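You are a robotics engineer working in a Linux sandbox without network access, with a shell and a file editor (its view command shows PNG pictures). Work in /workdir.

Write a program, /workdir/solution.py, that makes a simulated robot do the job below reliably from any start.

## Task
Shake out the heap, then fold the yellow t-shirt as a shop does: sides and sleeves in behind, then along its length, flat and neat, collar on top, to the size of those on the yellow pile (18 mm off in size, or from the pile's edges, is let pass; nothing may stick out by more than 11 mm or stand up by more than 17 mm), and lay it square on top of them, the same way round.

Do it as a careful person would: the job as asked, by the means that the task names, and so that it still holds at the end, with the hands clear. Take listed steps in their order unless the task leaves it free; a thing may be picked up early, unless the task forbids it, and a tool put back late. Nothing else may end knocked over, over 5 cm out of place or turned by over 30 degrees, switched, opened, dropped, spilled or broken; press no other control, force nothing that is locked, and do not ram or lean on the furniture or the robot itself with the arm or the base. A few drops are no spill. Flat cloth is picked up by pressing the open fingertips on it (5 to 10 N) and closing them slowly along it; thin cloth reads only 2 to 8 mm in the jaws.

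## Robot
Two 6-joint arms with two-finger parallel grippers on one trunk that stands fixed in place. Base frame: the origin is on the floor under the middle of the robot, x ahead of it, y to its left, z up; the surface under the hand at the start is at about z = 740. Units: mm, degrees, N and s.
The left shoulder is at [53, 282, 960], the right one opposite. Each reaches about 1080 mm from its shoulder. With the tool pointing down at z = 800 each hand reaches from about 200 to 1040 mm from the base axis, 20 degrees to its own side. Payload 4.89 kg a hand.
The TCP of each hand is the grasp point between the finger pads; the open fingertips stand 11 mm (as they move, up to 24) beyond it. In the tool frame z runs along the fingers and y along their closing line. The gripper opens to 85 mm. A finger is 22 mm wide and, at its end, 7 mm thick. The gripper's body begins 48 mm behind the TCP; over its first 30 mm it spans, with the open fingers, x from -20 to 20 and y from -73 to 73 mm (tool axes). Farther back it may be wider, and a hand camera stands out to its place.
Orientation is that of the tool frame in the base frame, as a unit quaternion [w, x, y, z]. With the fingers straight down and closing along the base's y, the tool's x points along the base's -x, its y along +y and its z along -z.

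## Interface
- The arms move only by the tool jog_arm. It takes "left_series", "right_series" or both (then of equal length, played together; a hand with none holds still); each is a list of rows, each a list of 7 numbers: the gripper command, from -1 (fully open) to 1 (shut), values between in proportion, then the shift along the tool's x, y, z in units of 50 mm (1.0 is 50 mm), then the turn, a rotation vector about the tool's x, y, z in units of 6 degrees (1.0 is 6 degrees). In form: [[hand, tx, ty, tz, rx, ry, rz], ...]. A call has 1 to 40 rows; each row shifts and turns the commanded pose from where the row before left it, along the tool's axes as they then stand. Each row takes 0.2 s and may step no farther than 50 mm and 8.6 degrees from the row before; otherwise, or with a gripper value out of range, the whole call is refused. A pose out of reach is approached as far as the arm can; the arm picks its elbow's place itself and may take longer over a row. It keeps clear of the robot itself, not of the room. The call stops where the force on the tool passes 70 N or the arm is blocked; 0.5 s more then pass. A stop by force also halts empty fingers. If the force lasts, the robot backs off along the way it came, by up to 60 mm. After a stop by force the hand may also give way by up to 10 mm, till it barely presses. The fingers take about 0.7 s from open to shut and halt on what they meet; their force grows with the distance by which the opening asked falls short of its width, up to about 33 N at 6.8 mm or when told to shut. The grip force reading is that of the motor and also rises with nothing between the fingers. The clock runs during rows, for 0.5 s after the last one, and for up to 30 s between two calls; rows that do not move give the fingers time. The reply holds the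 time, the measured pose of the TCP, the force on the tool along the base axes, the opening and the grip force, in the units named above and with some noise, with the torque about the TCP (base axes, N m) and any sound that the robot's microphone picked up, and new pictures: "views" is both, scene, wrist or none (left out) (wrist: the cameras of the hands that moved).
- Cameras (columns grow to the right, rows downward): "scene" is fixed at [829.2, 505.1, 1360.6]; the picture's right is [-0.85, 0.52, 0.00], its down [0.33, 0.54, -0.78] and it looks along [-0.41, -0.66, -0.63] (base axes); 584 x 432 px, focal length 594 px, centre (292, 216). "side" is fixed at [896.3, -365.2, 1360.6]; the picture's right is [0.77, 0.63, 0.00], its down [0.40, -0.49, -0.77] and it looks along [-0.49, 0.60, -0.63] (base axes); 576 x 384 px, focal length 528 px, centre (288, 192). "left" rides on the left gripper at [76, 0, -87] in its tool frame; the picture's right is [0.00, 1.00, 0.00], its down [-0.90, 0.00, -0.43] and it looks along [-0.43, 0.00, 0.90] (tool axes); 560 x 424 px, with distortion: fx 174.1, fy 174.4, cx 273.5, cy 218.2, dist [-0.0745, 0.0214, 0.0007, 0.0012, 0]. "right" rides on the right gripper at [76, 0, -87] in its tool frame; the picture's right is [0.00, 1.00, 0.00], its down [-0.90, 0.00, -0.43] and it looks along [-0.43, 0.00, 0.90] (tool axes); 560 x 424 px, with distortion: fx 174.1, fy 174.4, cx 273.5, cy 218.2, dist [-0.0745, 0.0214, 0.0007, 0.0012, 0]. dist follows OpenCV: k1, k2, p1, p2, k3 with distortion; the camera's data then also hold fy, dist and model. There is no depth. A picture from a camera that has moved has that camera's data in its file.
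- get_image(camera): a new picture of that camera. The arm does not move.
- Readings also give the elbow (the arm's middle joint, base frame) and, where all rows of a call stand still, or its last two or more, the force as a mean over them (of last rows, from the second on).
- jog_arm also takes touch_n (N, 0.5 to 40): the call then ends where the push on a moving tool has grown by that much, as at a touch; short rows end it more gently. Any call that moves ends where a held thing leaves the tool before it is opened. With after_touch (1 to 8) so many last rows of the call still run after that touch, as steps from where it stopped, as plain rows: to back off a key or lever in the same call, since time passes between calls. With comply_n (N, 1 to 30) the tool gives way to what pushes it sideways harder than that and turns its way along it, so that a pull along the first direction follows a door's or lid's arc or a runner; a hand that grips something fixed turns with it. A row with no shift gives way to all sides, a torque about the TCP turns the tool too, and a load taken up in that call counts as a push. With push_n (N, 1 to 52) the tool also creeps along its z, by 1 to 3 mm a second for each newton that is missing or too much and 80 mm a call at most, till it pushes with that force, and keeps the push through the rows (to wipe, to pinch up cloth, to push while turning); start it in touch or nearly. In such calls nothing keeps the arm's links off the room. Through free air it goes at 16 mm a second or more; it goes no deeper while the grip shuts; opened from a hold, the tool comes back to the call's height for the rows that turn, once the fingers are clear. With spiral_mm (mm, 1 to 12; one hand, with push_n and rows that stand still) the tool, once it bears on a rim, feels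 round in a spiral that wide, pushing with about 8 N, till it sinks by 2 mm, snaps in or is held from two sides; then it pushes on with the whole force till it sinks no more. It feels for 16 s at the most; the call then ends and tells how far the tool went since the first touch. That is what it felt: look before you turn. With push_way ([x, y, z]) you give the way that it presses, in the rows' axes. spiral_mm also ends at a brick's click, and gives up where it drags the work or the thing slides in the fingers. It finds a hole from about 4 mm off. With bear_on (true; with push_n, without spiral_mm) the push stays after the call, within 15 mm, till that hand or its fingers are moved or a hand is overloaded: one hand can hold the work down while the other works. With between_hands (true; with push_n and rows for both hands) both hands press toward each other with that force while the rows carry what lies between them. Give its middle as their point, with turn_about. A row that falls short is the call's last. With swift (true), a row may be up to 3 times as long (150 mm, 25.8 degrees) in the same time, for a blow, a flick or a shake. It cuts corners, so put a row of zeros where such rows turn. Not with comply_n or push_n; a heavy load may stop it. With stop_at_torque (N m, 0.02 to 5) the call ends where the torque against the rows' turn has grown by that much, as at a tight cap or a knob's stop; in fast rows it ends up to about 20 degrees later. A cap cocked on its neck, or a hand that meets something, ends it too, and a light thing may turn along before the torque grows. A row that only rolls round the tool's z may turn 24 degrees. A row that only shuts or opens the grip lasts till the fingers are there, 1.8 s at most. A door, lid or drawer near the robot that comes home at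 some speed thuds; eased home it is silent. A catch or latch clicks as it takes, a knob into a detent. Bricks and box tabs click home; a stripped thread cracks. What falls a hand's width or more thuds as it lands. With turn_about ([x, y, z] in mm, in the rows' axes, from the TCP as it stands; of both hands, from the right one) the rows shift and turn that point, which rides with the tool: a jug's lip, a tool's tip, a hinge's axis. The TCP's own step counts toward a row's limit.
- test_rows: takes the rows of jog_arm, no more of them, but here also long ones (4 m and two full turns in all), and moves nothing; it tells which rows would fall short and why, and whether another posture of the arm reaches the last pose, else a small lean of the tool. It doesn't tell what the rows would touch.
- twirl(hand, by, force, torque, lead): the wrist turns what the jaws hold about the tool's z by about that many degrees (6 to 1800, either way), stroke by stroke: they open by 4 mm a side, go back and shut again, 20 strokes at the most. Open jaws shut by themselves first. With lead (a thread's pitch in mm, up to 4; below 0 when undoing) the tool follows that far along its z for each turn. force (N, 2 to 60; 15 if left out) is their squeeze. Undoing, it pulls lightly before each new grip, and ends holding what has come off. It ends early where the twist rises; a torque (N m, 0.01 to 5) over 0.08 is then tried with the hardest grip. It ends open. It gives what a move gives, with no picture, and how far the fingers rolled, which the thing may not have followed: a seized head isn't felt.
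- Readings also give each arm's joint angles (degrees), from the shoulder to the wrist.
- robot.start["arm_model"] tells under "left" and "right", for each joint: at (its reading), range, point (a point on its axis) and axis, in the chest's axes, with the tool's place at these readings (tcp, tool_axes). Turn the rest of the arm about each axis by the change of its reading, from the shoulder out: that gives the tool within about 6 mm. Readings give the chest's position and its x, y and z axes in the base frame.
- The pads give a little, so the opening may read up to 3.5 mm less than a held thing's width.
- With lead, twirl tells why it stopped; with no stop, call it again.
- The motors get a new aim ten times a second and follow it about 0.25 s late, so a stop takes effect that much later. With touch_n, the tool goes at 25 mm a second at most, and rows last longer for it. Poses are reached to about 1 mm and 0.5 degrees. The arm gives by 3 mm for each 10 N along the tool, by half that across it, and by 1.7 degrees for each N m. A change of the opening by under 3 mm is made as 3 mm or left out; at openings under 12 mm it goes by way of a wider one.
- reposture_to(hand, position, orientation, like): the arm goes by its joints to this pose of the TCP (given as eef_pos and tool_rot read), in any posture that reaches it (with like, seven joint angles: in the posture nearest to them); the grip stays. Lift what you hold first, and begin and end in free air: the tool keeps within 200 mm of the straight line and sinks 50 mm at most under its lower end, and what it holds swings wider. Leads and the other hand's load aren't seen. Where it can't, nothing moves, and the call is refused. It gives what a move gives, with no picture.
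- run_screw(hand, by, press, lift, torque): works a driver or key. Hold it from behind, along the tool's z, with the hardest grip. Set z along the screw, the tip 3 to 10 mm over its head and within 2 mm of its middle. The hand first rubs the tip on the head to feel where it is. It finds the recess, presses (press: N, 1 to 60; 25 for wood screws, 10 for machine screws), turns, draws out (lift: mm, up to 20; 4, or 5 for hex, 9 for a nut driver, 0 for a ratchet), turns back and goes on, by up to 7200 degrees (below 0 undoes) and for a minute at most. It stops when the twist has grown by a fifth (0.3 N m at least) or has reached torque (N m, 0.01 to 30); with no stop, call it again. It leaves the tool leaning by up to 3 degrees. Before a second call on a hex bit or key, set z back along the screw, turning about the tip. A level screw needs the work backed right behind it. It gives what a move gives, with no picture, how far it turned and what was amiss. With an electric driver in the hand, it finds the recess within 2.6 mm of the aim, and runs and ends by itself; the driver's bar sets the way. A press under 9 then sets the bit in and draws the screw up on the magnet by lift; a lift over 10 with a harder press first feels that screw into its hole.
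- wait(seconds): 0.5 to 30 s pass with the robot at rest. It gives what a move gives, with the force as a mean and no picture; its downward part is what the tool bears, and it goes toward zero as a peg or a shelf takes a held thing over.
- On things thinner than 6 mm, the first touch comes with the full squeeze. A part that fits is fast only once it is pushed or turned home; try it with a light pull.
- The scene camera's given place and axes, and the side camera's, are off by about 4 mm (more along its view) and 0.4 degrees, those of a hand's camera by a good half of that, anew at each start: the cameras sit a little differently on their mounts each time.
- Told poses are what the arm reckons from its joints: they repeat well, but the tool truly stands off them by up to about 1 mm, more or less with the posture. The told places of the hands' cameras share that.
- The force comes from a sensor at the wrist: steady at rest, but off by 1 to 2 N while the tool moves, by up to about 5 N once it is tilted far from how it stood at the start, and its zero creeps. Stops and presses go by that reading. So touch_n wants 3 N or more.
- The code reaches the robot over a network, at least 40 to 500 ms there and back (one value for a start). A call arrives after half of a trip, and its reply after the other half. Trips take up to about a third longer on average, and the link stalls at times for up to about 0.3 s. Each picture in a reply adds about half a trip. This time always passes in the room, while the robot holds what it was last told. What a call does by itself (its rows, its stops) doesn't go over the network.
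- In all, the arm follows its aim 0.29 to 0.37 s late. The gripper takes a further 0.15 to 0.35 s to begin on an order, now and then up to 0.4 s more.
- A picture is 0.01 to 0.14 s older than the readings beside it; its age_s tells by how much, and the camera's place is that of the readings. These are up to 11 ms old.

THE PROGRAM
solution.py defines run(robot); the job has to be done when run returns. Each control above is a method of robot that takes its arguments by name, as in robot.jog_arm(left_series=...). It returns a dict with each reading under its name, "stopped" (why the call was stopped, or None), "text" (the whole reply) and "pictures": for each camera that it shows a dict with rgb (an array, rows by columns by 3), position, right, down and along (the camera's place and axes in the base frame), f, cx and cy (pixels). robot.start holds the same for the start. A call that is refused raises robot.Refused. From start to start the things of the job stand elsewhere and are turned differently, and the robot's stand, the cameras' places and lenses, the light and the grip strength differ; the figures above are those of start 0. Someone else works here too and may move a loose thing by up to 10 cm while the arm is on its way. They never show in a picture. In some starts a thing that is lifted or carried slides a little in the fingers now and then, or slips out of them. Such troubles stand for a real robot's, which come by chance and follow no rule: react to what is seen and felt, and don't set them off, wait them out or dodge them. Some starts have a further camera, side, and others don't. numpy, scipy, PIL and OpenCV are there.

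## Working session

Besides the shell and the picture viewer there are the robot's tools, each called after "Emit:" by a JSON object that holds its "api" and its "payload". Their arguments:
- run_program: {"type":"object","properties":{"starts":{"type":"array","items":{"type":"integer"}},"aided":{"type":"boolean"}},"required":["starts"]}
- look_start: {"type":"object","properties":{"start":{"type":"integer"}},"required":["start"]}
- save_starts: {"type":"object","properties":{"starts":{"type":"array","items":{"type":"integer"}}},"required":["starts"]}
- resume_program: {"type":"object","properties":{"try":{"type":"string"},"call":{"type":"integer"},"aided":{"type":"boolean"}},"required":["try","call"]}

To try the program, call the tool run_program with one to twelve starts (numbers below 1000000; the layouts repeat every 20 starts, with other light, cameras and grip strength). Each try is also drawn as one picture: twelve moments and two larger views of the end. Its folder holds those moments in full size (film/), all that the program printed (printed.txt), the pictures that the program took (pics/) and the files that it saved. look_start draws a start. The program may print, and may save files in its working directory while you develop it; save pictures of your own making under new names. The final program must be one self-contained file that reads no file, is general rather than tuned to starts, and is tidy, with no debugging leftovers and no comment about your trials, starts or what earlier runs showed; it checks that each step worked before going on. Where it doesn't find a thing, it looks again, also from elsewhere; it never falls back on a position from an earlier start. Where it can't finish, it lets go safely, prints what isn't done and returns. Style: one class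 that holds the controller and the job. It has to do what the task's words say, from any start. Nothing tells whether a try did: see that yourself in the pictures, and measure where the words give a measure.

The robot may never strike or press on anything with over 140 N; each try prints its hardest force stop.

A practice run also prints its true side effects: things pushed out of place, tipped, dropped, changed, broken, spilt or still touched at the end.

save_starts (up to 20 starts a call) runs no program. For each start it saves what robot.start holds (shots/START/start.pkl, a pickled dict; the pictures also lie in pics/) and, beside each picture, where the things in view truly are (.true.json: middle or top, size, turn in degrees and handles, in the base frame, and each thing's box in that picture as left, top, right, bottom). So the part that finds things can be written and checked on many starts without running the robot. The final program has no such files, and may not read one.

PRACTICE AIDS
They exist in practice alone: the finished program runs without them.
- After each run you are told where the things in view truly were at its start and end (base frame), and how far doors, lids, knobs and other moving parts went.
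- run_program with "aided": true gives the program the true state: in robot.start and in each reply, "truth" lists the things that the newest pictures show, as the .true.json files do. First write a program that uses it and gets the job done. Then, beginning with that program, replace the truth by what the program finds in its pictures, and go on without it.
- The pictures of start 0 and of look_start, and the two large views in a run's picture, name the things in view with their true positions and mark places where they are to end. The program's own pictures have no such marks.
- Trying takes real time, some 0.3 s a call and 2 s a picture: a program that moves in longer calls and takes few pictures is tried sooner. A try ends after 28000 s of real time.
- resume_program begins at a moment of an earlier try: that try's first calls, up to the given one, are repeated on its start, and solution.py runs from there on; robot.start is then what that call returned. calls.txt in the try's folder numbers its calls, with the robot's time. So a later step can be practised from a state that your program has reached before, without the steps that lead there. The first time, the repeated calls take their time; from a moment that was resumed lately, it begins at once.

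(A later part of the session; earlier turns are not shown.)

```bash
cd /workdir && sed -n 420,760p solution.py
```

```text
            self.wood[hand] = np.median(yellowness[table]), np.median(warmth[table])
        return (seen, seen & (yellowness - self.wood[hand][0] > 0.23), seen & (warmth - self.wood[hand][1] < -1.0))

    @staticmethod
    def agreed(views):
        """Where all the views that see a place show cloth or tray, and where they show yellow and blue."""
        seen = np.any([v[0] for v in views], axis=0)
        every = lambda maps: seen & np.all([m | ~v[0] for m, v in zip(maps, views)], axis=0)
        close = lambda m: cv2.morphologyEx(m.astype(np.uint8), cv2.MORPH_CLOSE, np.ones((5, 5), np.uint8)) > 0
        return every([close(v[1] | v[2]) for v in views]), every([v[1] for v in views]), every([v[2] for v in views])

    def look(self, goals, height):
        """Look down from these hand poses, between the open fingers."""
        self.opening.update(dict.fromkeys(goals, OPEN))
        self.move(goals, settle=1, views="wrist")
        return [self.top_down(h, height) for h in goals]

    def look_for_shirt(self, goals, height=6.0):
        """The outline of the loose shirt and of the print on it, or None. What the pile hides is left out."""
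        views = self.look(goals, height)
        for hand, (seen, _, _) in zip(goals, views):
            eye = np.asarray(self.state["pictures"][hand]["position"])
            for level in (0, 45, 90):
                seen &= ~sample(self.tray, GRID + (eye[:2] - GRID) * level / (eye[2] - TABLE))
        filled, yellow, blue = self.agreed(views)
        for part in blobs(filled):
            if (part & yellow).sum() > 0.4 * part.sum() and part.sum() * CELL**2 > 10000:
                return SimpleNamespace(mask=part, points=GRID[part], blue=part & blue,
                                       openness=part.sum() * CELL**2 / OPEN_AREA)
        return None

    def overview(self, ahead=0.0, aside=0.0, up=0.0):
        return self.look_for_shirt({h: pose((630 + ahead, self.lane + aside + 140 * SIDE[h]), 370 + up) for h in HANDS})

    def find_shirt(self):
        """Look for the loose shirt with both hands, from other places if need be."""
        for place in ((0, 0, 0), (-140, 0, 40), (100, 60, 0), (0, -300, 40)):
            shirt = self.overview(*place)
            if shirt:
                return shirt
        raise RuntimeError("the shirt is not in sight on the table")

    def look_at_folded(self, middle, height):
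        """Look from over two opposite corners, so that thick edges show at their true places."""
        goals = {h: pose(middle + [70 + 100 * SIDE[h], 130 * SIDE[h]], height) for h in HANDS}
        return self.look_for_shirt(goals, 12.0) or self.find_shirt()

    def keep_off(self, tray):
        """Choose the places of work, as near the middle as the tray allows. The shoulders slope away from it."""
        self.tray = cv2.dilate(tray.astype(np.uint8), np.ones((9, 9), np.uint8)) > 0
        x, y = GRID[tray].T
        at_collar = (y - 0.25 * np.maximum(abs(x - FOLD_X) - 60, 0)).max()
        self.lane = float(np.clip(y.max() + 285, 185, 230))
        self.berth = {1: max(at_collar + 38, -100) + BODY_LENGTH / 2, -1: max(y.max() + 60, -90) + BODY_LENGTH / 2}

    def find_pile(self):
        """Find the tray and measure the top shirt on it."""
        for x, y in ((600, -250), (480, -330), (720, -330), (600, -50)):
            views = self.look({"left": pose((600, y + 480), 360), "right": pose((x, y), 360)}, 14.0)
            filled, yellow, blue = self.agreed(views[1:])
            for part in blobs(filled):
                middle, size, _ = cv2.minAreaRect(GRID[part].astype(np.float32))
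                boxy = part.sum() * CELL**2 > 0.85 * size[0] * size[1]
                if boxy and 180 < min(size) and max(size) < 350 and (part & blue).sum() > 0.15 * part.sum():
                    self.keep_off(part)
                    self.pile = self.measure_pile(np.array(middle))
                    return
        raise RuntimeError("the pile is not in sight")

    def top_of_pile(self, middle, height):
        """The cloth on the tray. Seen from across the pile, each edge of the top shirt hides the one below it:
        that gives its outline and its print. Seen from straight above, all that juts out shows: the rim."""
        views, distances = [], []
        for offset in ((-20, -90), (120, -90), (120, 90), (-20, 90)):
            views += self.look({"right": pose(middle + offset, height + 152)}, height)
            eye = self.state["pictures"]["right"]["position"][:2]
            distances.append(np.where(views[-1][0], np.linalg.norm(GRID - eye, axis=2), np.inf))
        on_tray = lambda seen: np.any([seen & self.tray] + [b for b in blobs(seen) if (b & self.tray).any()], axis=0)
        yellow = self.agreed(views)[1]
        cloth = on_tray(yellow)
        if cloth.sum() * CELL**2 < 10000:
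            raise RuntimeError("the pile is not in sight")
        hull = cv2.convexHull(np.argwhere(cloth)[:, ::-1].astype(np.int32))
        top = cv2.fillConvexPoly(np.zeros(yellow.shape, np.uint8), hull, 1)
        prints = blobs((cv2.erode(top, np.ones((7, 7), np.uint8)) > 0) & ~yellow)
        plumb = blobs(on_tray(np.choose(np.argmin(distances, axis=0), [view[1] for view in views])))
        return SimpleNamespace(outline=GRID[top > 0], rim=GRID[np.any([cloth] + plumb, axis=0)],
                               logo=GRID[prints[0]] if prints else np.empty((0, 2)))

    def measure_pile(self, middle):
        """The place and size of the pile's top shirt; the print tells which end has the collar."""
        top = self.top_of_pile(middle, PILE - 7)
        if not len(top.logo):
            raise RuntimeError("the print on the pile is not in sight")
        pile = fit_rectangle(top.outline, heading(top.outline.mean(0) - top.logo.mean(0)))
        # The rounded edges lie in shade and are not seen as yellow.
        pile.middle += 4 * direction(pile.turn + 42)
        pile.turn += 0.9
        pile.length += 10
        pile.width += 4
        pile.logo = top.logo
        return pile

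    @staticmethod
    def find_body(shirt):
        """Where the body of an open shirt fits the outline best: hem, direction to the collar, fit (0 to 1)."""
        across, along = np.meshgrid(np.arange(-216.0, 217, 8), np.arange(-40.0, 441, 8))
        margin = np.minimum(BODY_WIDTH / 2 - abs(across), along)
        inside = margin > 6
        outside = (margin < -6) & (along < ARMPIT - 40)
        rim = inside & (margin < 50) & (along < ARMPIT)
        weight = (0.5 * inside / inside.sum() + 0.5 * rim / rim.sum() - outside / outside.sum()).astype(np.float32)
        middle = shirt.points.mean(0)
        steps = np.arange(-400.0, 401, 8)
        best = None
        for turn in range(0, 360, 3):
            up = direction(turn)
            patch = sample(shirt.mask, middle + steps[:, None, None] * up + steps[None, :, None] * left_of(up))
            score = cv2.matchTemplate(patch.astype(np.float32), weight, cv2.TM_CCORR)
            row, column = np.unravel_index(score.argmax(), score.shape)
            if best is None or score.max() > best.fit:
                hem = middle + (steps[row] + 40) * up + (steps[column] + 216) * left_of(up)
                best = SimpleNamespace(fit=float(score.max()), hem=hem, up=up)
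        best.face_up = shirt.blue.sum() * CELL**2 > 1500
        return best

    @staticmethod
    def find_sides(shirt, body):
        """The hem corner and the sleeve tip of each side; None where tucked away."""
        angle_at = lambda at: 360 / np.pi * (np.linalg.norm(shirt.points - at, axis=1) < 70).sum() * (CELL / 70)**2
        top = shirt.points[(shirt.points - body.hem) @ body.up > ARMPIT + 20]
        sides = []
        for outward in (-left_of(body.up), left_of(body.up)):
            due = body.hem + BODY_WIDTH / 2 * outward
            near = shirt.points[np.linalg.norm(shirt.points - due, axis=1) < 150]
            corner = outermost(near, unit(outward - body.up), 3.0) if len(near) else None
            sleeve = outermost(top, outward) if len(top) else None
            if corner is not None and (np.linalg.norm(corner - due) > 40 or angle_at(corner) > 128):
                corner = None
            if sleeve is not None and ((sleeve - body.hem) @ outward < 198 or angle_at(sleeve) > 145):
                sleeve = None
            sides.append((corner, sleeve))
        return sides

    @staticmethod
    def measure_flat(shirt, body):
        """The collar and axis of a shirt that lies open, its length at each side and in the middle,
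        its widths, the area of each sleeve, and how far it is from straight."""
        points, ahead = shirt.points, -body.up
        hull = cv2.approxPolyDP(cv2.convexHull(points.astype(np.float32)), 2.0, True)[:, 0]
        chords = [(a, b) for a, b in zip(hull, np.roll(hull, 1, axis=0))
                  if np.linalg.norm(a - b) > 70 and (body.hem - (a + b) / 2) @ ahead > BODY_LENGTH - 130]
        if not chords:
            return None
        collar = np.mean(min(chords, key=lambda c: abs(unit(c[0] - c[1]) @ ahead)), axis=0)
        hem = (points @ ahead).max()
        low, high = (edges(points, ahead, hem - back - 60, hem - back) for back in (170, 50))
        slant = heading(ahead) + np.degrees((high - low).mean() / 120)
        waist = (hem - 140) * ahead + (low + high).mean() / 2 * left_of(ahead)
        ahead = unit(waist - collar)
        across = collar @ left_of(ahead)
        lengths = [-edges(points, left_of(ahead), across + side - 20, across + side + 20)[0] - collar @ ahead
                   for side in (130, -130, 0)]
        out = (points - collar) @ left_of(ahead)
        sleeves = [(side * out > BODY_WIDTH / 2 + 8).sum() * CELL**2 for side in (1, -1)]
        return SimpleNamespace(collar=collar, ahead=ahead, lengths=np.array(lengths), sleeves=sleeves,
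                               widths=np.ptp([low, high], axis=1), slant=(slant - heading(ahead) + 180) % 360 - 180)

    # ---- shaking out ----

    def can_pinch(self, spots, aside=None, most_lean=14):
        upright = all(np.linalg.norm(in_reach(h, p)[4:] - p[4:]) < most_lean for h, p in spots.items())
        turnable = all(abs(in_reach(h, p)[3] - p[3]) < 25 for h, p in spots.items())
        return (upright and turnable and self.clear_of_tray(spots.values(), 40)
                and self.room_along(self.approach(spots, aside)) > 12)

    @staticmethod
    def parked(hand):
        return {hand: pose((560, 440) if hand == "left" else (520, -300), 300)}

    def take_tip(self, shirt, ways, hands, keep_other=False):
        """Pinch the end of the cloth that lies farthest along the first direction that a hand can take."""
        for way in ways:
            for hand in hands:
                roll = (heading(way) + 90 + 40 * SIDE[hand]) % 180 - 90 - 40 * SIDE[hand]
                spots = {hand: pose(outermost(shirt.points, way) - 15 * way, 0, roll)}
                aside = None if keep_other else self.parked(OTHER[hand])
                if self.can_pinch(spots, aside):
                    if self.pinch(spots, 46, aside=aside):
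                        return hand
                    raise RuntimeError("the hand pinched nothing")
        raise RuntimeError("the shirt is out of reach")

    def trail(self, hand, end):
        """Shake the shirt by one hand and draw it out, so that its lowest corner ends up farthest behind."""
        roll = self.aim[hand][3]
        rise = min(430 if self.on_pile else 160, 590 - self.aim[hand][2])
        self.move({**self.shifted([hand], up=rise), **self.parked(OTHER[hand])}, {hand: pose((450, 130), 590, roll)})
        self.on_pile = False
        self.shake([hand])
        self.move({hand: pose((335, 130), 555, roll)}, {hand: pose(end, 30, roll)})

    def put_down(self, hand):
        self.trail(hand, (860, 130))
        self.release([hand], self.shifted([hand], up=120))

    @staticmethod
    def ways_behind(shirt, end):
        far = shirt.points[np.linalg.norm(shirt.points - end, axis=1).argmax()]
        return [direction(heading(far - end) + off) for off in (0, 25, -25, 50, -50)]

    def take_by_far_corners(self, shirt):
        """Whatever state the shirt is in, get two corners that lie far apart and lay it out by them."""
        middle = shirt.points.mean(0)
        ways = sorted((direction(a) for a in range(0, 360, 20)), key=lambda w: -((shirt.points - middle) @ w).max())
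        self.put_down(self.take_tip(shirt, ways, HANDS))
        shirt = self.find_shirt()
        self.take_tip(shirt, self.ways_behind(shirt, (860, 130)), ["right"])
        end = (890, self.lane - 225)
        self.trail("right", end)
        shirt = self.look_for_shirt({"left": pose((560, 190), 300)})
        if not shirt:
            raise RuntimeError("the shirt is not in sight")
        self.take_tip(shirt, self.ways_behind(shirt, end), ["left"], keep_other=True)
        return self.lay_wide()

    def lifts(self, start, height):
        """Ways to lift what both hands hold at these poses till it hangs in front of the robot."""
        middle = (start["left"] + start["right"])[:2] / 2
        between = (start["left"] - start["right"])[:2]
        span, turn = np.linalg.norm(between), (heading(between) + 90) % 360 - 180
        leans = np.array([-SIDE[h] * start[h][4:] @ between / span for h in HANDS])
        goal = np.array([500.0, self.lane])
        for lag, rise in ((2.0, 0.6), (1.0, 0.6), (0.5, 1.0), (0.5, 1.6)):
            yield [{h: start[h] + [0, 0, 60, 0, 0, 0] for h in HANDS}] + [
                pair(middle + share * (goal - middle), 70 + share**rise * 310, span, turn * (1 - share**lag), 0,
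                     (1 - share**2) * leans) for share in (0.33, 0.67, 1.0)] + [pair(goal, height, span)]

    def take_pair(self, shirt, points, bites=(22, 22), scoop=None):
        """Pinch two corners of the cloth (the left hand's first), if the hands can. With scoop (the way
        into the cloth) the fingers take up the very edge, which leaves no crease."""
        along = unit(points[0] - points[1])
        turn = (heading(along) + 90) % 360 - 180
        if abs(turn) > 120:
            return False
        most_lean = 30 if scoop is not None and abs(turn) < 40 else 14
        places = []
        for point, bite in zip(points, bites):
            into = unit(shirt.points[np.linalg.norm(shirt.points - point, axis=1) < 50].mean(0) - point)
            places.append(point + (bite * into if scoop is None else 15 * scoop + 20 * (into @ along) * along))
        dip = 0 if scoop is None else 10 * scoop
        for leans in ((0, 0), (0, 20), (20, 0), (20, 20), (0, -20), (0, 35)):
            spots = {h: pose(place, 0, turn - 90 * SIDE[h], dip - SIDE[h] * lean * along)
                     for h, place, lean in zip(HANDS, places, leans)}
            if self.can_pinch(spots, None, most_lean) and any(self.room_along(self.approach(spots) + legs) > 14
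                                                              for legs in self.lifts(spots, 380)):
                if self.pinch(spots, 42, scoop):
                    return True
                raise RuntimeError("a hand pinched nothing")
        return False

    def lift_pair(self, height, widest):
        """Lift what both hands hold, stretch it and shake it."""
        self.move(*self.roomy(self.lifts(self.aim, height), 22))
        self.stretch(min(widest - self.span(), 130))
        self.shake(HANDS)

    def lay_wide(self):
        """Lay the shirt out by two corners that lie far apart; returns where they end up."""
        self.lift_pair(380, 540)
        self.lay(340, (770, self.lane))
        return [self.aim[h][:2] - [40, 0] for h in HANDS]

    def lay_sideways(self, shirt, corner, sleeve, order=None, scoop=False, bite=22):
        """Take the shirt by a hem corner and its sleeve, if the hands can, and lay it out sideways:
        with order 1 the collar to the right, with -1 to the left, with none so that it is turned over."""
        ahead = direction(heading(corner - sleeve) - 90)
        over = 1 if (shirt.points.mean(0) - corner) @ ahead > 0 else -1
        order = order or over
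        if not self.take_pair(shirt, (corner, sleeve)[::order], (bite, 22)[::order], over * ahead if scoop else None):
            return False
        self.lift_pair(550, SIDE_SPAN)
        if order > 0:
            self.lay(490, (FOLD_X + 190, self.berth[1] + 39), 13)
        else:
            self.lay(490, (FOLD_X + 190, self.berth[-1] - 210 + self.span() / 2), -11)
        return True

    def take_by_trailing_corner(self, shirt, ends):
        """From a shirt laid out by far corners, take the corner that trails and its neighbour."""
        tip = outermost(shirt.points, np.array([-1.0, 0.0]))
        nearby = [shirt.points[np.linalg.norm(shirt.points - end, axis=1) < 120] for end in ends]
        if not all(map(len, nearby)):
            return False
        ends = [outermost(points, unit([0.5, SIDE[h]])) for h, points in zip(HANDS, nearby)]
        end = min(ends, key=lambda e: np.linalg.norm(e - tip))
        if (ends[0] + ends[1])[0] / 2 - tip[0] > 280:
            return self.lay_sideways(shirt, end, tip, bite=12)
        return self.lay_sideways(shirt, tip, end)

    def take_by_side(self, shirt, body, flat, sides, turn_over):
        """Lay an open shirt out anew by a side that shows whole. The side that hangs free comes out
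        smooth, so the better one is held. The arms have more room with the collar to the right."""
        choices = []
        for index, (corner, sleeve) in enumerate(sides):
            if corner is None or sleeve is None or body.fit < 0.72:
                continue
            smooth = bool(flat) and flat.lengths[index] > BODY_LENGTH - 35 and self.sleeve_is_spread(flat, index)
            for order in (1, -1):
                same_face = order != (1, -1)[index]
                wrong_face = (body.face_up == same_face) == smooth
                choices.append(((-order, same_face and turn_over, not smooth, wrong_face), corner, sleeve, order))
        return any(self.lay_sideways(shirt, corner, sleeve, order, scoop=body.fit > 0.82)
                   for _, corner, sleeve, order in sorted(choices, key=lambda c: c[0]))

    def take_by_sleeves(self, shirt, body, sides):
        """Let the shirt hang from both sleeves, so that the hem falls free and front and back meet again.
        Where the body is plain to see, one sleeve may be a mere stub."""
        if sum(sleeve is not None for _, sleeve in sides) < (1 if body.fit > 0.8 else 2):
            return None
        top = shirt.points[(shirt.points - body.hem) @ body.up > ARMPIT + 20]
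        tips = sorted((outermost(top, side * left_of(body.up)) for side in (1, -1)), key=lambda tip: -tip[1])
        return any(self.take_pair(shirt, tips[::order]) for order in (1, -1)) and self.lay_wide()

    def slack(self):
        """The checks are strict at first and let a few millimetres more pass as time goes by."""
        return min(self.state["t"] / 150, 7.0)

    def sleeve_is_spread(self, flat, index):
        return flat.sleeves[index] > 6300 - 150 * self.slack()

    def is_spread(self, shirt):
        return shirt.openness > 0.966 - 0.0055 * self.slack()

    def cramped(self, body):
        """With the collar to the left and the pile near, the right hand cannot fold the length."""
        return body.up[1] > 0.7 and self.berth[-1] > 212

    def lies_ready(self, shirt, body, flat):
        """Face down, flat and straight, with both sleeves spread, where the hands can fold it."""
        if not flat or body.face_up or body.fit < 0.9 or not self.is_spread(shirt) or self.cramped(body):
```

```bash
cd /workdir && sed -n 760,1060p solution.py
```

```text
        if not flat or body.face_up or body.fit < 0.9 or not self.is_spread(shirt) or self.cramped(body):
            return False
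        middle, slack = flat.collar + BODY_LENGTH / 2 * flat.ahead, self.slack()
        berth = self.berth[1 if flat.ahead[1] > 0 else -1]
        return (abs(flat.ahead[0]) < 0.25 and abs(middle[0] - FOLD_X) < 50
                and berth - 35 < middle[1] < max(berth + 28, 205)
                and flat.lengths.min() > BODY_LENGTH - 16 - 2 * slack and np.ptp(flat.lengths) < 18 + 2 * slack
                and flat.widths.min() > BODY_WIDTH - 28 - 2 * slack and abs(flat.slant) < 4.5 + slack / 2
                and self.sleeve_is_spread(flat, 0) and self.sleeve_is_spread(flat, 1))

    def shake_out(self):
        """Work the shirt, step by step, from whatever state it is in till it lies ready to be folded.
        It is laid out sideways for as long as that opens it further, and else hung from its sleeves."""
        ends, lays, hangs, seen = None, 0, 0, []
        while self.state["t"] < TIME_LIMIT - 120:
            shirt = self.find_shirt()
            body = self.find_body(shirt)
            if body.fit > (0.62 if lays or hangs else 0.72):
                flat, sides = self.measure_flat(shirt, body), self.find_sides(shirt, body)
                if self.lies_ready(shirt, body, flat):
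                    return flat
                turn_over = body.fit < 0.8 or (bool(seen) and seen[-1].face_up == body.face_up)
                gaining = lays < 3 or self.is_spread(shirt) or all(shirt.openness > s.openness + 0.01 for s in seen)
                promising = gaining and lays < 7 and not self.cramped(body)
                seen.append(SimpleNamespace(face_up=body.face_up, openness=shirt.openness))
                if promising and self.take_by_side(shirt, body, flat, sides, turn_over):
                    ends, lays = None, lays + 1
                    continue
                if hangs < 4 and (lays or not hangs) and (tips := self.take_by_sleeves(shirt, body, sides)):
                    ends, lays, hangs, seen = tips, 0, hangs + 1, []
                    continue
                if not promising and lays < 7 and self.take_by_side(shirt, body, flat, sides, turn_over):
                    ends, lays = None, lays + 1
                    continue
            if ends and self.take_by_trailing_corner(shirt, ends):
                ends, lays = None, 1
            else:
                ends, lays, hangs, seen = self.take_by_far_corners(shirt), 0, 0, []
        raise RuntimeError("the shirt would not lie flat")

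    # ---- folding ----

    def arch(self, goals, height, tilt, more_lean, stroke):
        """The legs that carry pinched points over to the goals, the fingers turning to point back,
        and three more that stroke the edge flat as the open fingers are drawn out beyond.
        A grip that is askew to the fold ends askew the other way."""
        legs = [{} for _ in range(11)]
        for h, goal in goals.items():
            start = self.aim[h]
            way = goal - start[:2]
            onward = unit(way)
            lean = start[4:] @ left_of(onward) * left_of(onward)
            swing = more_lean * unit(goals[OTHER[h]] - goal) - tilt * onward
            askew = (start[3] - heading(onward)) % 180 - 90
            for leg, angle in zip(legs, np.linspace(0, np.pi, 9)[1:]):
                up = 0.39 * np.linalg.norm(way) * np.sin(angle) + height * min(1, 2 * angle / np.pi)
                leg[h] = pose(start[:2] + way * (1 - np.cos(angle)) / 2, up, start[3] - 2 * askew * angle / np.pi,
                              lean + swing * angle / np.pi)
            for leg, (beyond, up) in zip(legs[8:], ((stroke / 2, 5), (stroke, 10), (stroke + 8, 100))):
                leg[h] = legs[7][h] + np.r_[beyond * onward, up, 0, 0, 0]
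        return legs

    def fold_over(self, goals, height, tilt, stroke):
        """Carry the pinched edge over to the goals and let go."""
        legs = self.roomy((self.arch(goals, height, max(tilt - less, 0), lean, stroke)
                           for less, lean in ((0, 0), (0, 10), (12, 0), (12, 10), (25, 0), (25, 10), (40, 15))), 20)
        self.move(*legs[:8], step=35)
        self.release(HANDS, *legs[8:], width=26, step=30)

    @staticmethod
    def looks(look, *place):
        """Fresh looks at the shirt, for a pinch that may have to be tried again."""
        for _ in range(3):
            yield look(*place)
        raise RuntimeError("the hands get no hold of the cloth")

    def fold_side(self, flat, side):
        """Fold a side in, by its sleeve and its hem corner."""
        outward = side * left_of(flat.ahead)
        turn = heading(outward * np.sign(outward[0]))
        hem = flat.lengths[(1, -1).index(side)]
        for shirt in self.looks(self.find_shirt):
            along, out = (shirt.points - flat.collar) @ flat.ahead, (shirt.points - flat.collar) @ outward
            arm, foot = (along > 90) & (along < 165), abs(along - hem + 28) < 12
            if not (arm.any() and foot.any()):
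                raise RuntimeError("the shirt has been moved")
            sleeve = outermost(shirt.points[arm], outward, 5.0) - 12 * outward
            corner = flat.collar + (hem - 24) * flat.ahead + (out[foot].max() - 13) * outward
            points = dict(zip(HANDS, sorted((sleeve, corner), key=lambda p: -p[1])))
            if self.pinch({h: pose(points[h], 0, turn - 90 * SIDE[h], -6 * outward) for h in HANDS}, 35, -outward, 1.8):
                break
        goals = {}
        for h in HANDS:
            held = self.aim[h][:2]
            beyond = -11 if points[h] is sleeve else 8
            goals[h] = held - outward * (2 * ((held - flat.collar) @ outward - self.pile.width / 2) + beyond)
        self.fold_over(goals, 20, 50, 40)

    def check_sides(self, shirt, flat):
        """Both edges must run straight from the chest to the hem, as far apart as the pile is wide."""
        at = flat.collar @ flat.ahead
        found = np.array([edges(shirt.points, flat.ahead, at + s - 12, at + s + 12) for s in (60, 140, 240, 330, 415)])
        chest = found[:3].mean(0)
        outside = (found - chest) * [-1, 1]
        slack = self.slack()
        if (abs(np.ptp(chest) - self.pile.width + 1) > 12 + slack or abs(outside[:3]).max() > 8 + slack
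                or outside[3:].max() > 10 + slack or outside[3:].min() < -24 - slack):
            raise RuntimeError("the sides are not folded straight")

    def end_points(self, shirt, ahead, inset):
        """Two points on the end of the folded shirt, this far in from its sides: the left one first."""
        end = (shirt.points @ ahead).max()
        right, left = edges(shirt.points, ahead, end - 60, end - 25)
        return [across * left_of(ahead) - edges(shirt.points, left_of(ahead), across - 10, across + 10)[0] * ahead
                for across in (left - inset, right + inset)]

    def pinch_end(self, points, ahead, rolls, bite, tilt, least, most_lean):
        """Scoop up all the layers at two points of an end (for the left and the right hand). A hand
        that would lean out over the end by more than most_lean takes the corner at a slant instead."""
        width = bite + 6
        apart = unit(points[0] - points[1])

        def spot(hand, point, roll, lean, slant=0):
            inward = -SIDE[hand] * apart
            way = unit(np.sin(np.radians(slant)) * inward - np.cos(np.radians(slant)) * ahead)
            twist = (heading(way) - heading(ahead)) % 360 - 180
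            p = pose(point - slant / 2 * inward + (bite - width / 2) * way, 0, roll + twist, tilt * way + lean * inward)
            return p if slant or in_reach(hand, p)[4:] @ ahead < most_lean else spot(hand, point, roll, lean, 48)

        choices = [{h: spot(h, point, roll, lean) for h, point, roll in zip(HANDS, points, rolls)}
                   for lean in (10, 15, 20, 4)]
        spots = max(choices, key=lambda choice: min(self.room_along(self.approach(choice)), 25))
        return self.pinch(spots, width, -ahead, least)

    def fold_length(self, flat):
        """Bring the hem over to the shoulders, with the left hand at the farther corner."""
        ahead = flat.ahead
        away = left_of(ahead) * np.sign(left_of(ahead)[0])
        for shirt in self.looks(self.look_at_folded, flat.collar + BODY_LENGTH / 2 * ahead, 330):
            self.check_sides(shirt, flat)
            corners = sorted(self.end_points(shirt, ahead, 28), key=lambda p: -p[0])
            if self.pinch_end(corners, ahead, [heading(away)] * 2, 40, 9, 2.5, 2):
                break
        collar = np.percentile(shirt.points @ ahead, 0.1)
        middle = edges(shirt.points, ahead, collar + 50, collar + 200).mean() * left_of(ahead)
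        fold = collar + self.pile.length + 7
        span = (self.aim["left"] - self.aim["right"])[:2] @ away
        goals = {}
        for h in HANDS:
            # An edge that is held at a slant falls outward.
            inset = 11 * abs(direction(self.aim[h][3]) @ ahead)
            goals[h] = (2 * fold - self.aim[h][:2] @ ahead) * ahead + middle + (2 + SIDE[h] * (span / 2 - inset)) * away
        self.fold_over(goals, 28, 30, 56)
        return middle + (collar + self.pile.length / 2) * ahead

    # ---- stacking ----

    def measure_packet(self, shirt, ahead):
        """The place and size of the folded shirt, which must match the pile with nothing sticking out."""
        packet = fit_rectangle(shirt.points, heading(ahead))
        across = (shirt.points - packet.middle) @ left_of(direction(packet.turn))
        slack = self.slack()
        if (max(abs(packet.length - self.pile.length + 1), abs(packet.width - self.pile.width - 3)) > 12 + slack
                or abs(across).max() - packet.width / 2 > 9 + slack):
            raise RuntimeError("the folded shirt does not match the pile")
        return packet

    def stack(self, middle, ahead):
        """Take the folded shirt by its fold, let it hang and lay it on the pile, collar on top."""
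        for shirt in self.looks(self.look_at_folded, middle, 250):
            packet = self.measure_packet(shirt, ahead)
            ahead = direction(packet.turn)
            rolls = [packet.turn - 90 * SIDE[h] for h in HANDS]
            if self.pinch_end(self.end_points(shirt, ahead, 27), ahead, rolls, 36, 6, 4.0, 12):
                break
        span = self.span()
        held = (self.aim["left"] + self.aim["right"])[:2] / 2
        off_middle = (held - packet.middle) @ left_of(ahead)
        askew = np.degrees((self.aim["right"] - self.aim["left"])[:2] @ ahead / span)
        hanging = held - 100 * ahead
        lift = ((held - 10 * ahead, 55, 1), (held - 90 * ahead, 185, 1), (hanging, 290, 1),
                ((hanging + [600, 60]) / 2, 310, 0.5), ((600, 60), 310, 0))
        self.move(*self.roomy(([pair(place, up, span, share * packet.turn, 0, (12 + share * lean,) * 2)
                                for place, up, share in lift] for lean in (0, 6, 13, 20)), 22), step=35)
        # Near its shoulder the right hand cannot lean as the left one does, which turns the shirt.
        turn = self.pile.turn - 0.02 * (self.pile.middle[0] - 550)
        way = direction(turn)
        fold = self.pile.middle + (24 - packet.length / 2) * way + off_middle * left_of(way)
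        steps = ((240, 255, 0.6), (227, 210, 0.6), (175, 158, 0.6), (58, 53, 0.8), (0, 15, 1),
                 (-25, 45, 1), (-28, 105, 0.5))
        stances = ((22, (15, 10), 28), (15, (25, 10), 28), (15, (25, 10), 14), (10, (30, 5), 12), (0, (30, 0), 0))
        legs = self.roomy(([pair(fold + max(along, -back) * way, PILE + up, span + 20 * (along < 0),
                                 turn - 0.7 * askew, share * pitch, leans) for along, up, share in steps]
                           for pitch, leans, back in stances), 25)
        self.on_pile = True
        self.move(legs[0], step=40, settle=2)
        self.move(*legs[1:5], step=25)
        self.release(HANDS, *legs[5:], step=25)

    def pat_flat(self):
        """Press the folds and the tucked-in sleeves down with the open fingertips."""
        pile, way = self.pile, direction(self.pile.turn)
        rows = ((86, (65, -10, -80)), (32, (-80, 25)), (-32, (25, -80)), (-86, (-80, -10, 65)),
                (-72, (45, -30, -68)), (-38, (-35, 45)), (0, (10, -75)), (38, (-35, 45)), (72, (45, -30, -68)))
        self.opening["right"] = 46
        self.move({**self.shifted(["right"], up=40), **self.parked("left")})
        self.move(*[{"right": pose(pile.middle + along * way + across * left_of(way), PILE + up, pile.turn + 90)}
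                    for across, alongs in rows for along in alongs for up in (55, 25, 6, 6.5, 55)])

    def fault_on_pile(self):
        """What is amiss with the shirt on the pile, or None. It must stay within the pile's edges,
        and its print must lie whole where that of the shirt below does."""
        pile = self.pile
        if self.overview():
            return "the shirt is not on the pile"
        top = self.top_of_pile(pile.middle, PILE + 21)
        self.move(self.shifted(["right"], up=110))
        axes = np.array([direction(pile.turn), left_of(direction(pile.turn))]).T
        half, slack = np.array([pile.length, pile.width]) / 2, self.slack()
        if (abs((top.rim - pile.middle) @ axes) - half).max() > 18 + slack / 2:
            return "the shirt juts out over the pile"
        # From across the pile the thin collar shows a little short, the round fold a little long.
        outline = (top.outline - pile.middle) @ axes + [7, 0]
        if (half - np.array([outline.max(0), -outline.min(0)])).max() > 9 + slack / 2:
            return "the shirt does not reach the edges of the pile"
        if abs(fit_rectangle(outline, 0.0).turn) > 4 + slack / 3:
            return "the shirt does not lie square on the pile"
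        if len(top.logo) < 0.8 * len(pile.logo) or np.linalg.norm(top.logo.mean(0) - pile.logo.mean(0)) > 40:
            return "the shirt's front does not lie smooth on top"
        return None

    def take_off_pile(self):
        """If the shirt is not on the table, feel for it on the pile, lift it off and put it down."""
        if self.overview():
            self.on_pile = False
            return
        for offset in ((40, 0), (-40, 0), (0, 50), (0, -50)):
            self.opening["right"] = 46
            spot = self.pile.middle + offset
            self.move({"right": pose(spot, 260, 90), **self.parked("left")}, {"right": pose(spot, 130, 90)})
            self.move({"right": pose(spot, 30, 90)}, touch_n=3)
            if self.take_hold(["right"]):
                return self.put_down("right")
        raise RuntimeError("the shirt is not to be found")

    # ---- the job ----

    def let_go(self):
        """Open and raise the hands; what hangs from them is first put down on the clear part of the table."""
        self.take_up_poses()
        carrying = [h for h in sorted(self.holding) if self.state[h + "_width"] >= 0.6 and self.aim[h][2] > 70][-1:]
        self.holding = set()
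        free = [h for h in HANDS if h not in carrying]
        self.release(free, {h: self.aim[h] + [0, 0, max(0, 130 - self.aim[h][2]), 0, 0, 0] for h in free})
        for hand in carrying:
            self.put_down(hand)

    def fold_and_stack(self):
        flat = self.shake_out()
        for side in (1, -1):
            self.fold_side(flat, side)
        middle = self.fold_length(flat)
        self.find_pile()
        self.stack(middle, flat.ahead)
        self.pat_flat()

    def work(self):
        """Do the job; after a setback let go safely and go on from how the shirt then lies."""
        amiss, setbacks = None, (RuntimeError, ValueError, IndexError, self.robot.Refused)
        for _ in range(24):
            try:
                if not self.pile:
                    self.find_pile()
                if self.on_pile:
                    amiss = self.fault_on_pile()
                    if not amiss or self.state["t"] > TIME_LIMIT - 550:
                        break
                    print(f"Beginning again: {amiss}.")
                    self.take_off_pile()
                    self.find_pile()
                amiss = "the shirt does not lie folded on the pile"
                if self.state["t"] > TIME_LIMIT - 120:
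                    break
                self.fold_and_stack()
            except setbacks as setback:
                amiss = amiss or str(setback)
                print(f"Setback: {setback}.")
                try:
                    self.let_go()
                except setbacks as trouble:
                    print(f"Setback while letting go: {trouble}.")
        print(f"Not done: {amiss}." if amiss else "The shirt lies folded on the pile.")


def run(robot):
    ShirtFolder(robot).work()
```

Emit:
{"api": "run_program", "payload": {"starts": [140,141,142,143,144,145,146,147,148,149,150,151], "aided": false}}

```text
start 140: the program ran to its end; ended at 392 s after 102 calls; force stops 0; side effects: none; picture: runs/029_start140/film.png
truly, at the start (base frame, mm): yellow t-shirt middle [477.0, 110.0, 775.0], its own corners (two of the hem, then the upper outer ends) [[396.0, 115.0, 742.0], [472.0, 133.0, 741.0], [494.0, 12.0, 741.0], [416.0, 183.0, 744.0]], the middle of its top edge [568.0, 57.0, 741.0], 17% lying open; folded yellow t-shirt middle [452.0, -319.0, 775.0], turned -102.0 degrees; folded yellow t-shirt middle [462.0, -322.0, 754.0], turned -105.0 degrees; t-shirt tray middle [458.0, -317.0, 746.0], turned -103.0 degrees
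truly, at the end (base frame, mm): yellow t-shirt middle [433.0, -316.0, 794.0], its own corners (two of the hem, then the upper outer ends) [[547.0, -255.0, 787.0], [501.0, -429.0, 791.0], [470.0, -307.0, 790.0], [470.0, -353.0, 797.0]], the middle of its top edge [573.0, -319.0, 786.0], 33% lying open; folded yellow t-shirt middle [450.0, -319.0, 775.0], turned -102.0 degrees; folded yellow t-shirt middle [460.0, -322.0, 754.0], turned -105.0 degrees; t-shirt tray middle [458.0, -317.0, 746.0], turned -103.0 degrees
The shirt lies folded on the pile.

start 141: the program ran to its end; ended at 539 s after 146 calls; force stops 0; side effects: none; picture: runs/029_start141/film.png
truly, at the start (base frame, mm): yellow t-shirt middle [477.0, 60.0, 775.0], its own corners (two of the hem, then the upper outer ends) [[396.0, 65.0, 742.0], [472.0, 83.0, 741.0], [494.0, -38.0, 741.0], [416.0, 133.0, 744.0]], the middle of its top edge [568.0, 7.0, 741.0], 17% lying open; folded yellow t-shirt middle [464.0, -292.0, 775.0], turned -114.0 degrees; folded yellow t-shirt middle [474.0, -288.0, 754.0], turned -116.0 degrees; t-shirt tray middle [470.0, -292.0, 746.0], turned -115.0 degrees
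truly, at the end (base frame, mm): yellow t-shirt middle [460.0, -296.0, 795.0], its own corners (two of the hem, then the upper outer ends) [[571.0, -273.0, 787.0], [492.0, -408.0, 793.0], [498.0, -287.0, 797.0], [489.0, -339.0, 800.0]], the middle of its top edge [577.0, -349.0, 765.0], 31% lying open; folded yellow t-shirt middle [462.0, -292.0, 775.0], turned -114.0 degrees; folded yellow t-shirt middle [472.0, -287.0, 754.0], turned -117.0 degrees; t-shirt tray middle [470.0, -292.0, 746.0], turned -115.0 degrees
The shirt lies folded on the pile.

start 142: the program ran to its end; ended at 333 s after 87 calls; force stops 0; side effects: none; picture: runs/029_start142/film.png
truly, at the start (base frame, mm): yellow t-shirt middle [609.0, 140.0, 775.0], its own corners (two of the hem, then the upper outer ends) [[690.0, 135.0, 742.0], [614.0, 117.0, 741.0], [592.0, 238.0, 741.0], [670.0, 67.0, 744.0]], the middle of its top edge [518.0, 193.0, 741.0], 17% lying open; folded yellow t-shirt middle [607.0, -213.0, 775.0], turned -110.0 degrees; folded yellow t-shirt middle [617.0, -211.0, 754.0], turned -112.0 degrees; t-shirt tray middle [613.0, -212.0, 746.0], turned -111.0 degrees
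truly, at the end (base frame, mm): yellow t-shirt middle [597.0, -211.0, 795.0], its own corners (two of the hem, then the upper outer ends) [[711.0, -188.0, 791.0], [647.0, -321.0, 788.0], [646.0, -200.0, 790.0], [611.0, -260.0, 796.0]], the middle of its top edge [722.0, -262.0, 780.0], 30% lying open; folded yellow t-shirt middle [605.0, -212.0, 775.0], turned -109.0 degrees; folded yellow t-shirt middle [615.0, -211.0, 754.0], turned -112.0 degrees; t-shirt tray middle [613.0, -212.0, 746.0], turned -111.0 degrees
The shirt lies folded on the pile.

start 143: the program ran to its end; ended at 806 s after 210 calls; force stops 0; side effects: none; picture: runs/029_start143/film.png
truly, at the start (base frame, mm): yellow t-shirt middle [609.0, 40.0, 775.0], its own corners (two of the hem, then the upper outer ends) [[690.0, 35.0, 742.0], [614.0, 17.0, 741.0], [592.0, 138.0, 741.0], [670.0, -33.0, 744.0]], the middle of its top edge [518.0, 93.0, 741.0], 17% lying open; folded yellow t-shirt middle [591.0, -295.0, 775.0], turned -111.0 degrees; folded yellow t-shirt middle [601.0, -293.0, 754.0], turned -113.0 degrees; t-shirt tray middle [598.0, -295.0, 746.0], turned -112.0 degrees
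truly, at the end (base frame, mm): yellow t-shirt middle [577.0, -294.0, 796.0], its own corners (two of the hem, then the upper outer ends) [[704.0, -245.0, 791.0], [623.0, -389.0, 788.0], [615.0, -298.0, 793.0], [604.0, -336.0, 798.0]], the middle of its top edge [700.0, -342.0, 780.0], 30% lying open; folded yellow t-shirt middle [584.0, -292.0, 775.0], turned -110.0 degrees; folded yellow t-shirt middle [594.0, -290.0, 754.0], turned -112.0 degrees; t-shirt tray middle [597.0, -294.0, 746.0], turned -112.0 degrees
Beginning again: the shirt juts out over the pile.
The shirt lies folded on the pile.

start 144: the program ran to its end; ended at 566 s after 155 calls; force stops 0; side effects: none; picture: runs/029_start144/film.png
truly, at the start (base frame, mm): yellow t-shirt middle [577.0, 60.0, 775.0], its own corners (two of the hem, then the upper outer ends) [[496.0, 65.0, 742.0], [572.0, 83.0, 741.0], [594.0, -38.0, 741.0], [516.0, 133.0, 744.0]], the middle of its top edge [668.0, 7.0, 741.0], 17% lying open; folded yellow t-shirt middle [563.0, -413.0, 775.0], turned -83.0 degrees; folded yellow t-shirt middle [576.0, -403.0, 754.0], turned -86.0 degrees; t-shirt tray middle [569.0, -409.0, 746.0], turned -85.0 degrees
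truly, at the end (base frame, mm): yellow t-shirt middle [554.0, -410.0, 795.0], its own corners (two of the hem, then the upper outer ends) [[632.0, -348.0, 795.0], [638.0, -462.0, 787.0], [601.0, -372.0, 791.0], [591.0, -440.0, 795.0]], the middle of its top edge [691.0, -392.0, 773.0], 31% lying open; folded yellow t-shirt middle [563.0, -413.0, 775.0], turned -83.0 degrees; folded yellow t-shirt middle [576.0, -403.0, 754.0], turned -86.0 degrees; t-shirt tray middle [569.0, -409.0, 746.0], turned -85.0 degrees
The shirt lies folded on the pile.

start 145: the program ran to its end; ended at 677 s after 177 calls; force stops 0; side effects: none; picture: runs/029_start145/film.png
truly, at the start (base frame, mm): yellow t-shirt middle [577.0, 160.0, 775.0], its own corners (two of the hem, then the upper outer ends) [[496.0, 165.0, 742.0], [572.0, 183.0, 741.0], [594.0, 62.0, 741.0], [516.0, 233.0, 744.0]], the middle of its top edge [668.0, 107.0, 741.0], 17% lying open; folded yellow t-shirt middle [536.0, -289.0, 775.0], turned -80.0 degrees; folded yellow t-shirt middle [547.0, -277.0, 754.0], turned -83.0 degrees; t-shirt tray middle [541.0, -286.0, 746.0], turned -82.0 degrees
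truly, at the end (base frame, mm): yellow t-shirt middle [528.0, -293.0, 795.0], its own corners (two of the hem, then the upper outer ends) [[615.0, -223.0, 796.0], [620.0, -351.0, 790.0], [565.0, -263.0, 790.0], [564.0, -301.0, 795.0]], the middle of its top edge [663.0, -276.0, 776.0], 31% lying open; folded yellow t-shirt middle [534.0, -290.0, 775.0], turned -80.0 degrees; folded yellow t-shirt middle [545.0, -277.0, 754.0], turned -83.0 degrees; t-shirt tray middle [541.0, -286.0, 746.0], turned -82.0 degrees
The shirt lies folded on the pile.

start 146: the program ran to its end; ended at 922 s after 254 calls; force stops 0; side effects: none; picture: runs/029_start146/film.png
truly, at the start (base frame, mm): yellow t-shirt middle [577.0, 60.0, 775.0], its own corners (two of the hem, then the upper outer ends) [[496.0, 65.0, 742.0], [572.0, 83.0, 741.0], [594.0, -38.0, 741.0], [516.0, 133.0, 744.0]], the middle of its top edge [668.0, 7.0, 741.0], 17% lying open; folded yellow t-shirt middle [562.0, -319.0, 775.0], turned -69.0 degrees; folded yellow t-shirt middle [571.0, -308.0, 754.0], turned -71.0 degrees; t-shirt tray middle [566.0, -315.0, 746.0], turned -70.0 degrees
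truly, at the end (base frame, mm): yellow t-shirt middle [553.0, -320.0, 796.0], its own corners (two of the hem, then the upper outer ends) [[621.0, -217.0, 789.0], [664.0, -357.0, 790.0], [584.0, -282.0, 792.0], [575.0, -342.0, 801.0]], the middle of its top edge [676.0, -271.0, 784.0], 30% lying open; folded yellow t-shirt middle [562.0, -319.0, 775.0], turned -69.0 degrees; folded yellow t-shirt middle [571.0, -308.0, 754.0], turned -71.0 degrees; t-shirt tray middle [566.0, -315.0, 746.0], turned -70.0 degrees
Setback: the cloth slipped from the right hand.
The shirt lies folded on the pile.

start 147: the program ran to its end; ended at 330 s after 87 calls; force stops 0; side effects: none; picture: runs/029_start147/film.png
truly, at the start (base frame, mm): yellow t-shirt middle [509.0, 40.0, 775.0], its own corners (two of the hem, then the upper outer ends) [[590.0, 36.0, 742.0], [514.0, 17.0, 741.0], [492.0, 138.0, 741.0], [570.0, -33.0, 744.0]], the middle of its top edge [418.0, 93.0, 741.0], 17% lying open; folded yellow t-shirt middle [487.0, -304.0, 775.0], turned -105.0 degrees; folded yellow t-shirt middle [497.0, -305.0, 754.0], turned -108.0 degrees; t-shirt tray middle [493.0, -303.0, 746.0], turned -107.0 degrees
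truly, at the end (base frame, mm): yellow t-shirt middle [480.0, -296.0, 795.0], its own corners (two of the hem, then the upper outer ends) [[600.0, -233.0, 789.0], [551.0, -416.0, 787.0], [532.0, -288.0, 793.0], [520.0, -328.0, 798.0]], the middle of its top edge [611.0, -320.0, 781.0], 32% lying open; folded yellow t-shirt middle [487.0, -304.0, 775.0], turned -105.0 degrees; folded yellow t-shirt middle [497.0, -305.0, 754.0], turned -108.0 degrees; t-shirt tray middle [493.0, -303.0, 746.0], turned -107.0 degrees
The shirt lies folded on the pile.

start 148: the program ran to its end; ended at 529 s after 141 calls; force stops 0; side effects: none; picture: runs/029_start148/film.png
truly, at the start (base frame, mm): yellow t-shirt middle [559.0, 40.0, 775.0], its own corners (two of the hem, then the upper outer ends) [[640.0, 35.0, 742.0], [564.0, 17.0, 741.0], [542.0, 138.0, 741.0], [620.0, -33.0, 744.0]], the middle of its top edge [468.0, 93.0, 741.0], 17% lying open; folded yellow t-shirt middle [561.0, -363.0, 775.0], turned -65.0 degrees; folded yellow t-shirt middle [568.0, -355.0, 754.0], turned -68.0 degrees; t-shirt tray middle [565.0, -358.0, 746.0], turned -66.0 degrees
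truly, at the end (base frame, mm): yellow t-shirt middle [558.0, -367.0, 796.0], its own corners (two of the hem, then the upper outer ends) [[623.0, -273.0, 789.0], [652.0, -374.0, 792.0], [605.0, -340.0, 796.0], [591.0, -353.0, 795.0]], the middle of its top edge [678.0, -315.0, 770.0], 30% lying open; folded yellow t-shirt middle [558.0, -364.0, 775.0], turned -64.0 degrees; folded yellow t-shirt middle [565.0, -356.0, 754.0], turned -67.0 degrees; t-shirt tray middle [564.0, -359.0, 746.0], turned -66.0 degrees
The shirt lies folded on the pile.

start 149: the program ran to its end; ended at 793 s after 219 calls; force stops 0; side effects: none; picture: runs/029_start149/film.png
truly, at the start (base frame, mm): yellow t-shirt middle [527.0, 60.0, 775.0], its own corners (two of the hem, then the upper outer ends) [[446.0, 65.0, 742.0], [522.0, 83.0, 741.0], [544.0, -38.0, 741.0], [466.0, 133.0, 744.0]], the middle of its top edge [618.0, 7.0, 741.0], 17% lying open; folded yellow t-shirt middle [512.0, -320.0, 775.0], turned -102.0 degrees; folded yellow t-shirt middle [522.0, -323.0, 754.0], turned -104.0 degrees; t-shirt tray middle [518.0, -319.0, 746.0], turned -103.0 degrees
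truly, at the end (base frame, mm): yellow t-shirt middle [491.0, -319.0, 796.0], its own corners (two of the hem, then the upper outer ends) [[612.0, -281.0, 791.0], [568.0, -399.0, 787.0], [521.0, -306.0, 791.0], [520.0, -346.0, 798.0]], the middle of its top edge [616.0, -356.0, 787.0], 29% lying open; folded yellow t-shirt middle [509.0, -320.0, 775.0], turned -101.0 degrees; folded yellow t-shirt middle [518.0, -323.0, 754.0], turned -104.0 degrees; t-shirt tray middle [519.0, -319.0, 746.0], turned -103.0 degrees
Beginning again: the shirt juts out over the pile.
The shirt lies folded on the pile.

start 150: the program ran to its end; ended at 332 s after 90 calls; force stops 0; side effects: none; picture: runs/029_start150/film.png
truly, at the start (base frame, mm): yellow t-shirt middle [609.0, 40.0, 775.0], its own corners (two of the hem, then the upper outer ends) [[690.0, 35.0, 742.0], [614.0, 17.0, 741.0], [592.0, 138.0, 741.0], [670.0, -33.0, 744.0]], the middle of its top edge [518.0, 93.0, 741.0], 17% lying open; folded yellow t-shirt middle [588.0, -332.0, 775.0], turned -70.0 degrees; folded yellow t-shirt middle [597.0, -321.0, 754.0], turned -72.0 degrees; t-shirt tray middle [592.0, -328.0, 746.0], turned -71.0 degrees
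truly, at the end (base frame, mm): yellow t-shirt middle [582.0, -335.0, 796.0], its own corners (two of the hem, then the upper outer ends) [[654.0, -223.0, 787.0], [696.0, -384.0, 788.0], [608.0, -305.0, 790.0], [626.0, -363.0, 796.0]], the middle of its top edge [704.0, -286.0, 780.0], 31% lying open; folded yellow t-shirt middle [587.0, -333.0, 775.0], turned -70.0 degrees; folded yellow t-shirt middle [596.0, -321.0, 754.0], turned -72.0 degrees; t-shirt tray middle [592.0, -328.0, 746.0], turned -71.0 degrees
The shirt lies folded on the pile.

start 151: the program ran to its end; ended at 873 s after 212 calls; force stops 0; side effects: none; picture: runs/029_start151/film.png
truly, at the start (base frame, mm): yellow t-shirt middle [459.0, 40.0, 775.0], its own corners (two of the hem, then the upper outer ends) [[540.0, 35.0, 742.0], [464.0, 17.0, 741.0], [442.0, 138.0, 741.0], [520.0, -33.0, 744.0]], the middle of its top edge [368.0, 93.0, 741.0], 17% lying open; folded yellow t-shirt middle [436.0, -336.0, 775.0], turned -74.0 degrees; folded yellow t-shirt middle [445.0, -323.0, 754.0], turned -77.0 degrees; t-shirt tray middle [440.0, -332.0, 746.0], turned -76.0 degrees
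truly, at the end (base frame, mm): yellow t-shirt middle [413.0, -349.0, 796.0], its own corners (two of the hem, then the upper outer ends) [[490.0, -263.0, 790.0], [528.0, -392.0, 787.0], [471.0, -306.0, 793.0], [444.0, -366.0, 796.0]], the middle of its top edge [534.0, -303.0, 787.0], 30% lying open; folded yellow t-shirt middle [428.0, -339.0, 775.0], turned -74.0 degrees; folded yellow t-shirt middle [438.0, -326.0, 754.0], turned -76.0 degrees; t-shirt tray middle [439.0, -333.0, 746.0], turned -76.0 degrees
Beginning again: the shirt juts out over the pile.
The shirt lies folded on the pile.
```

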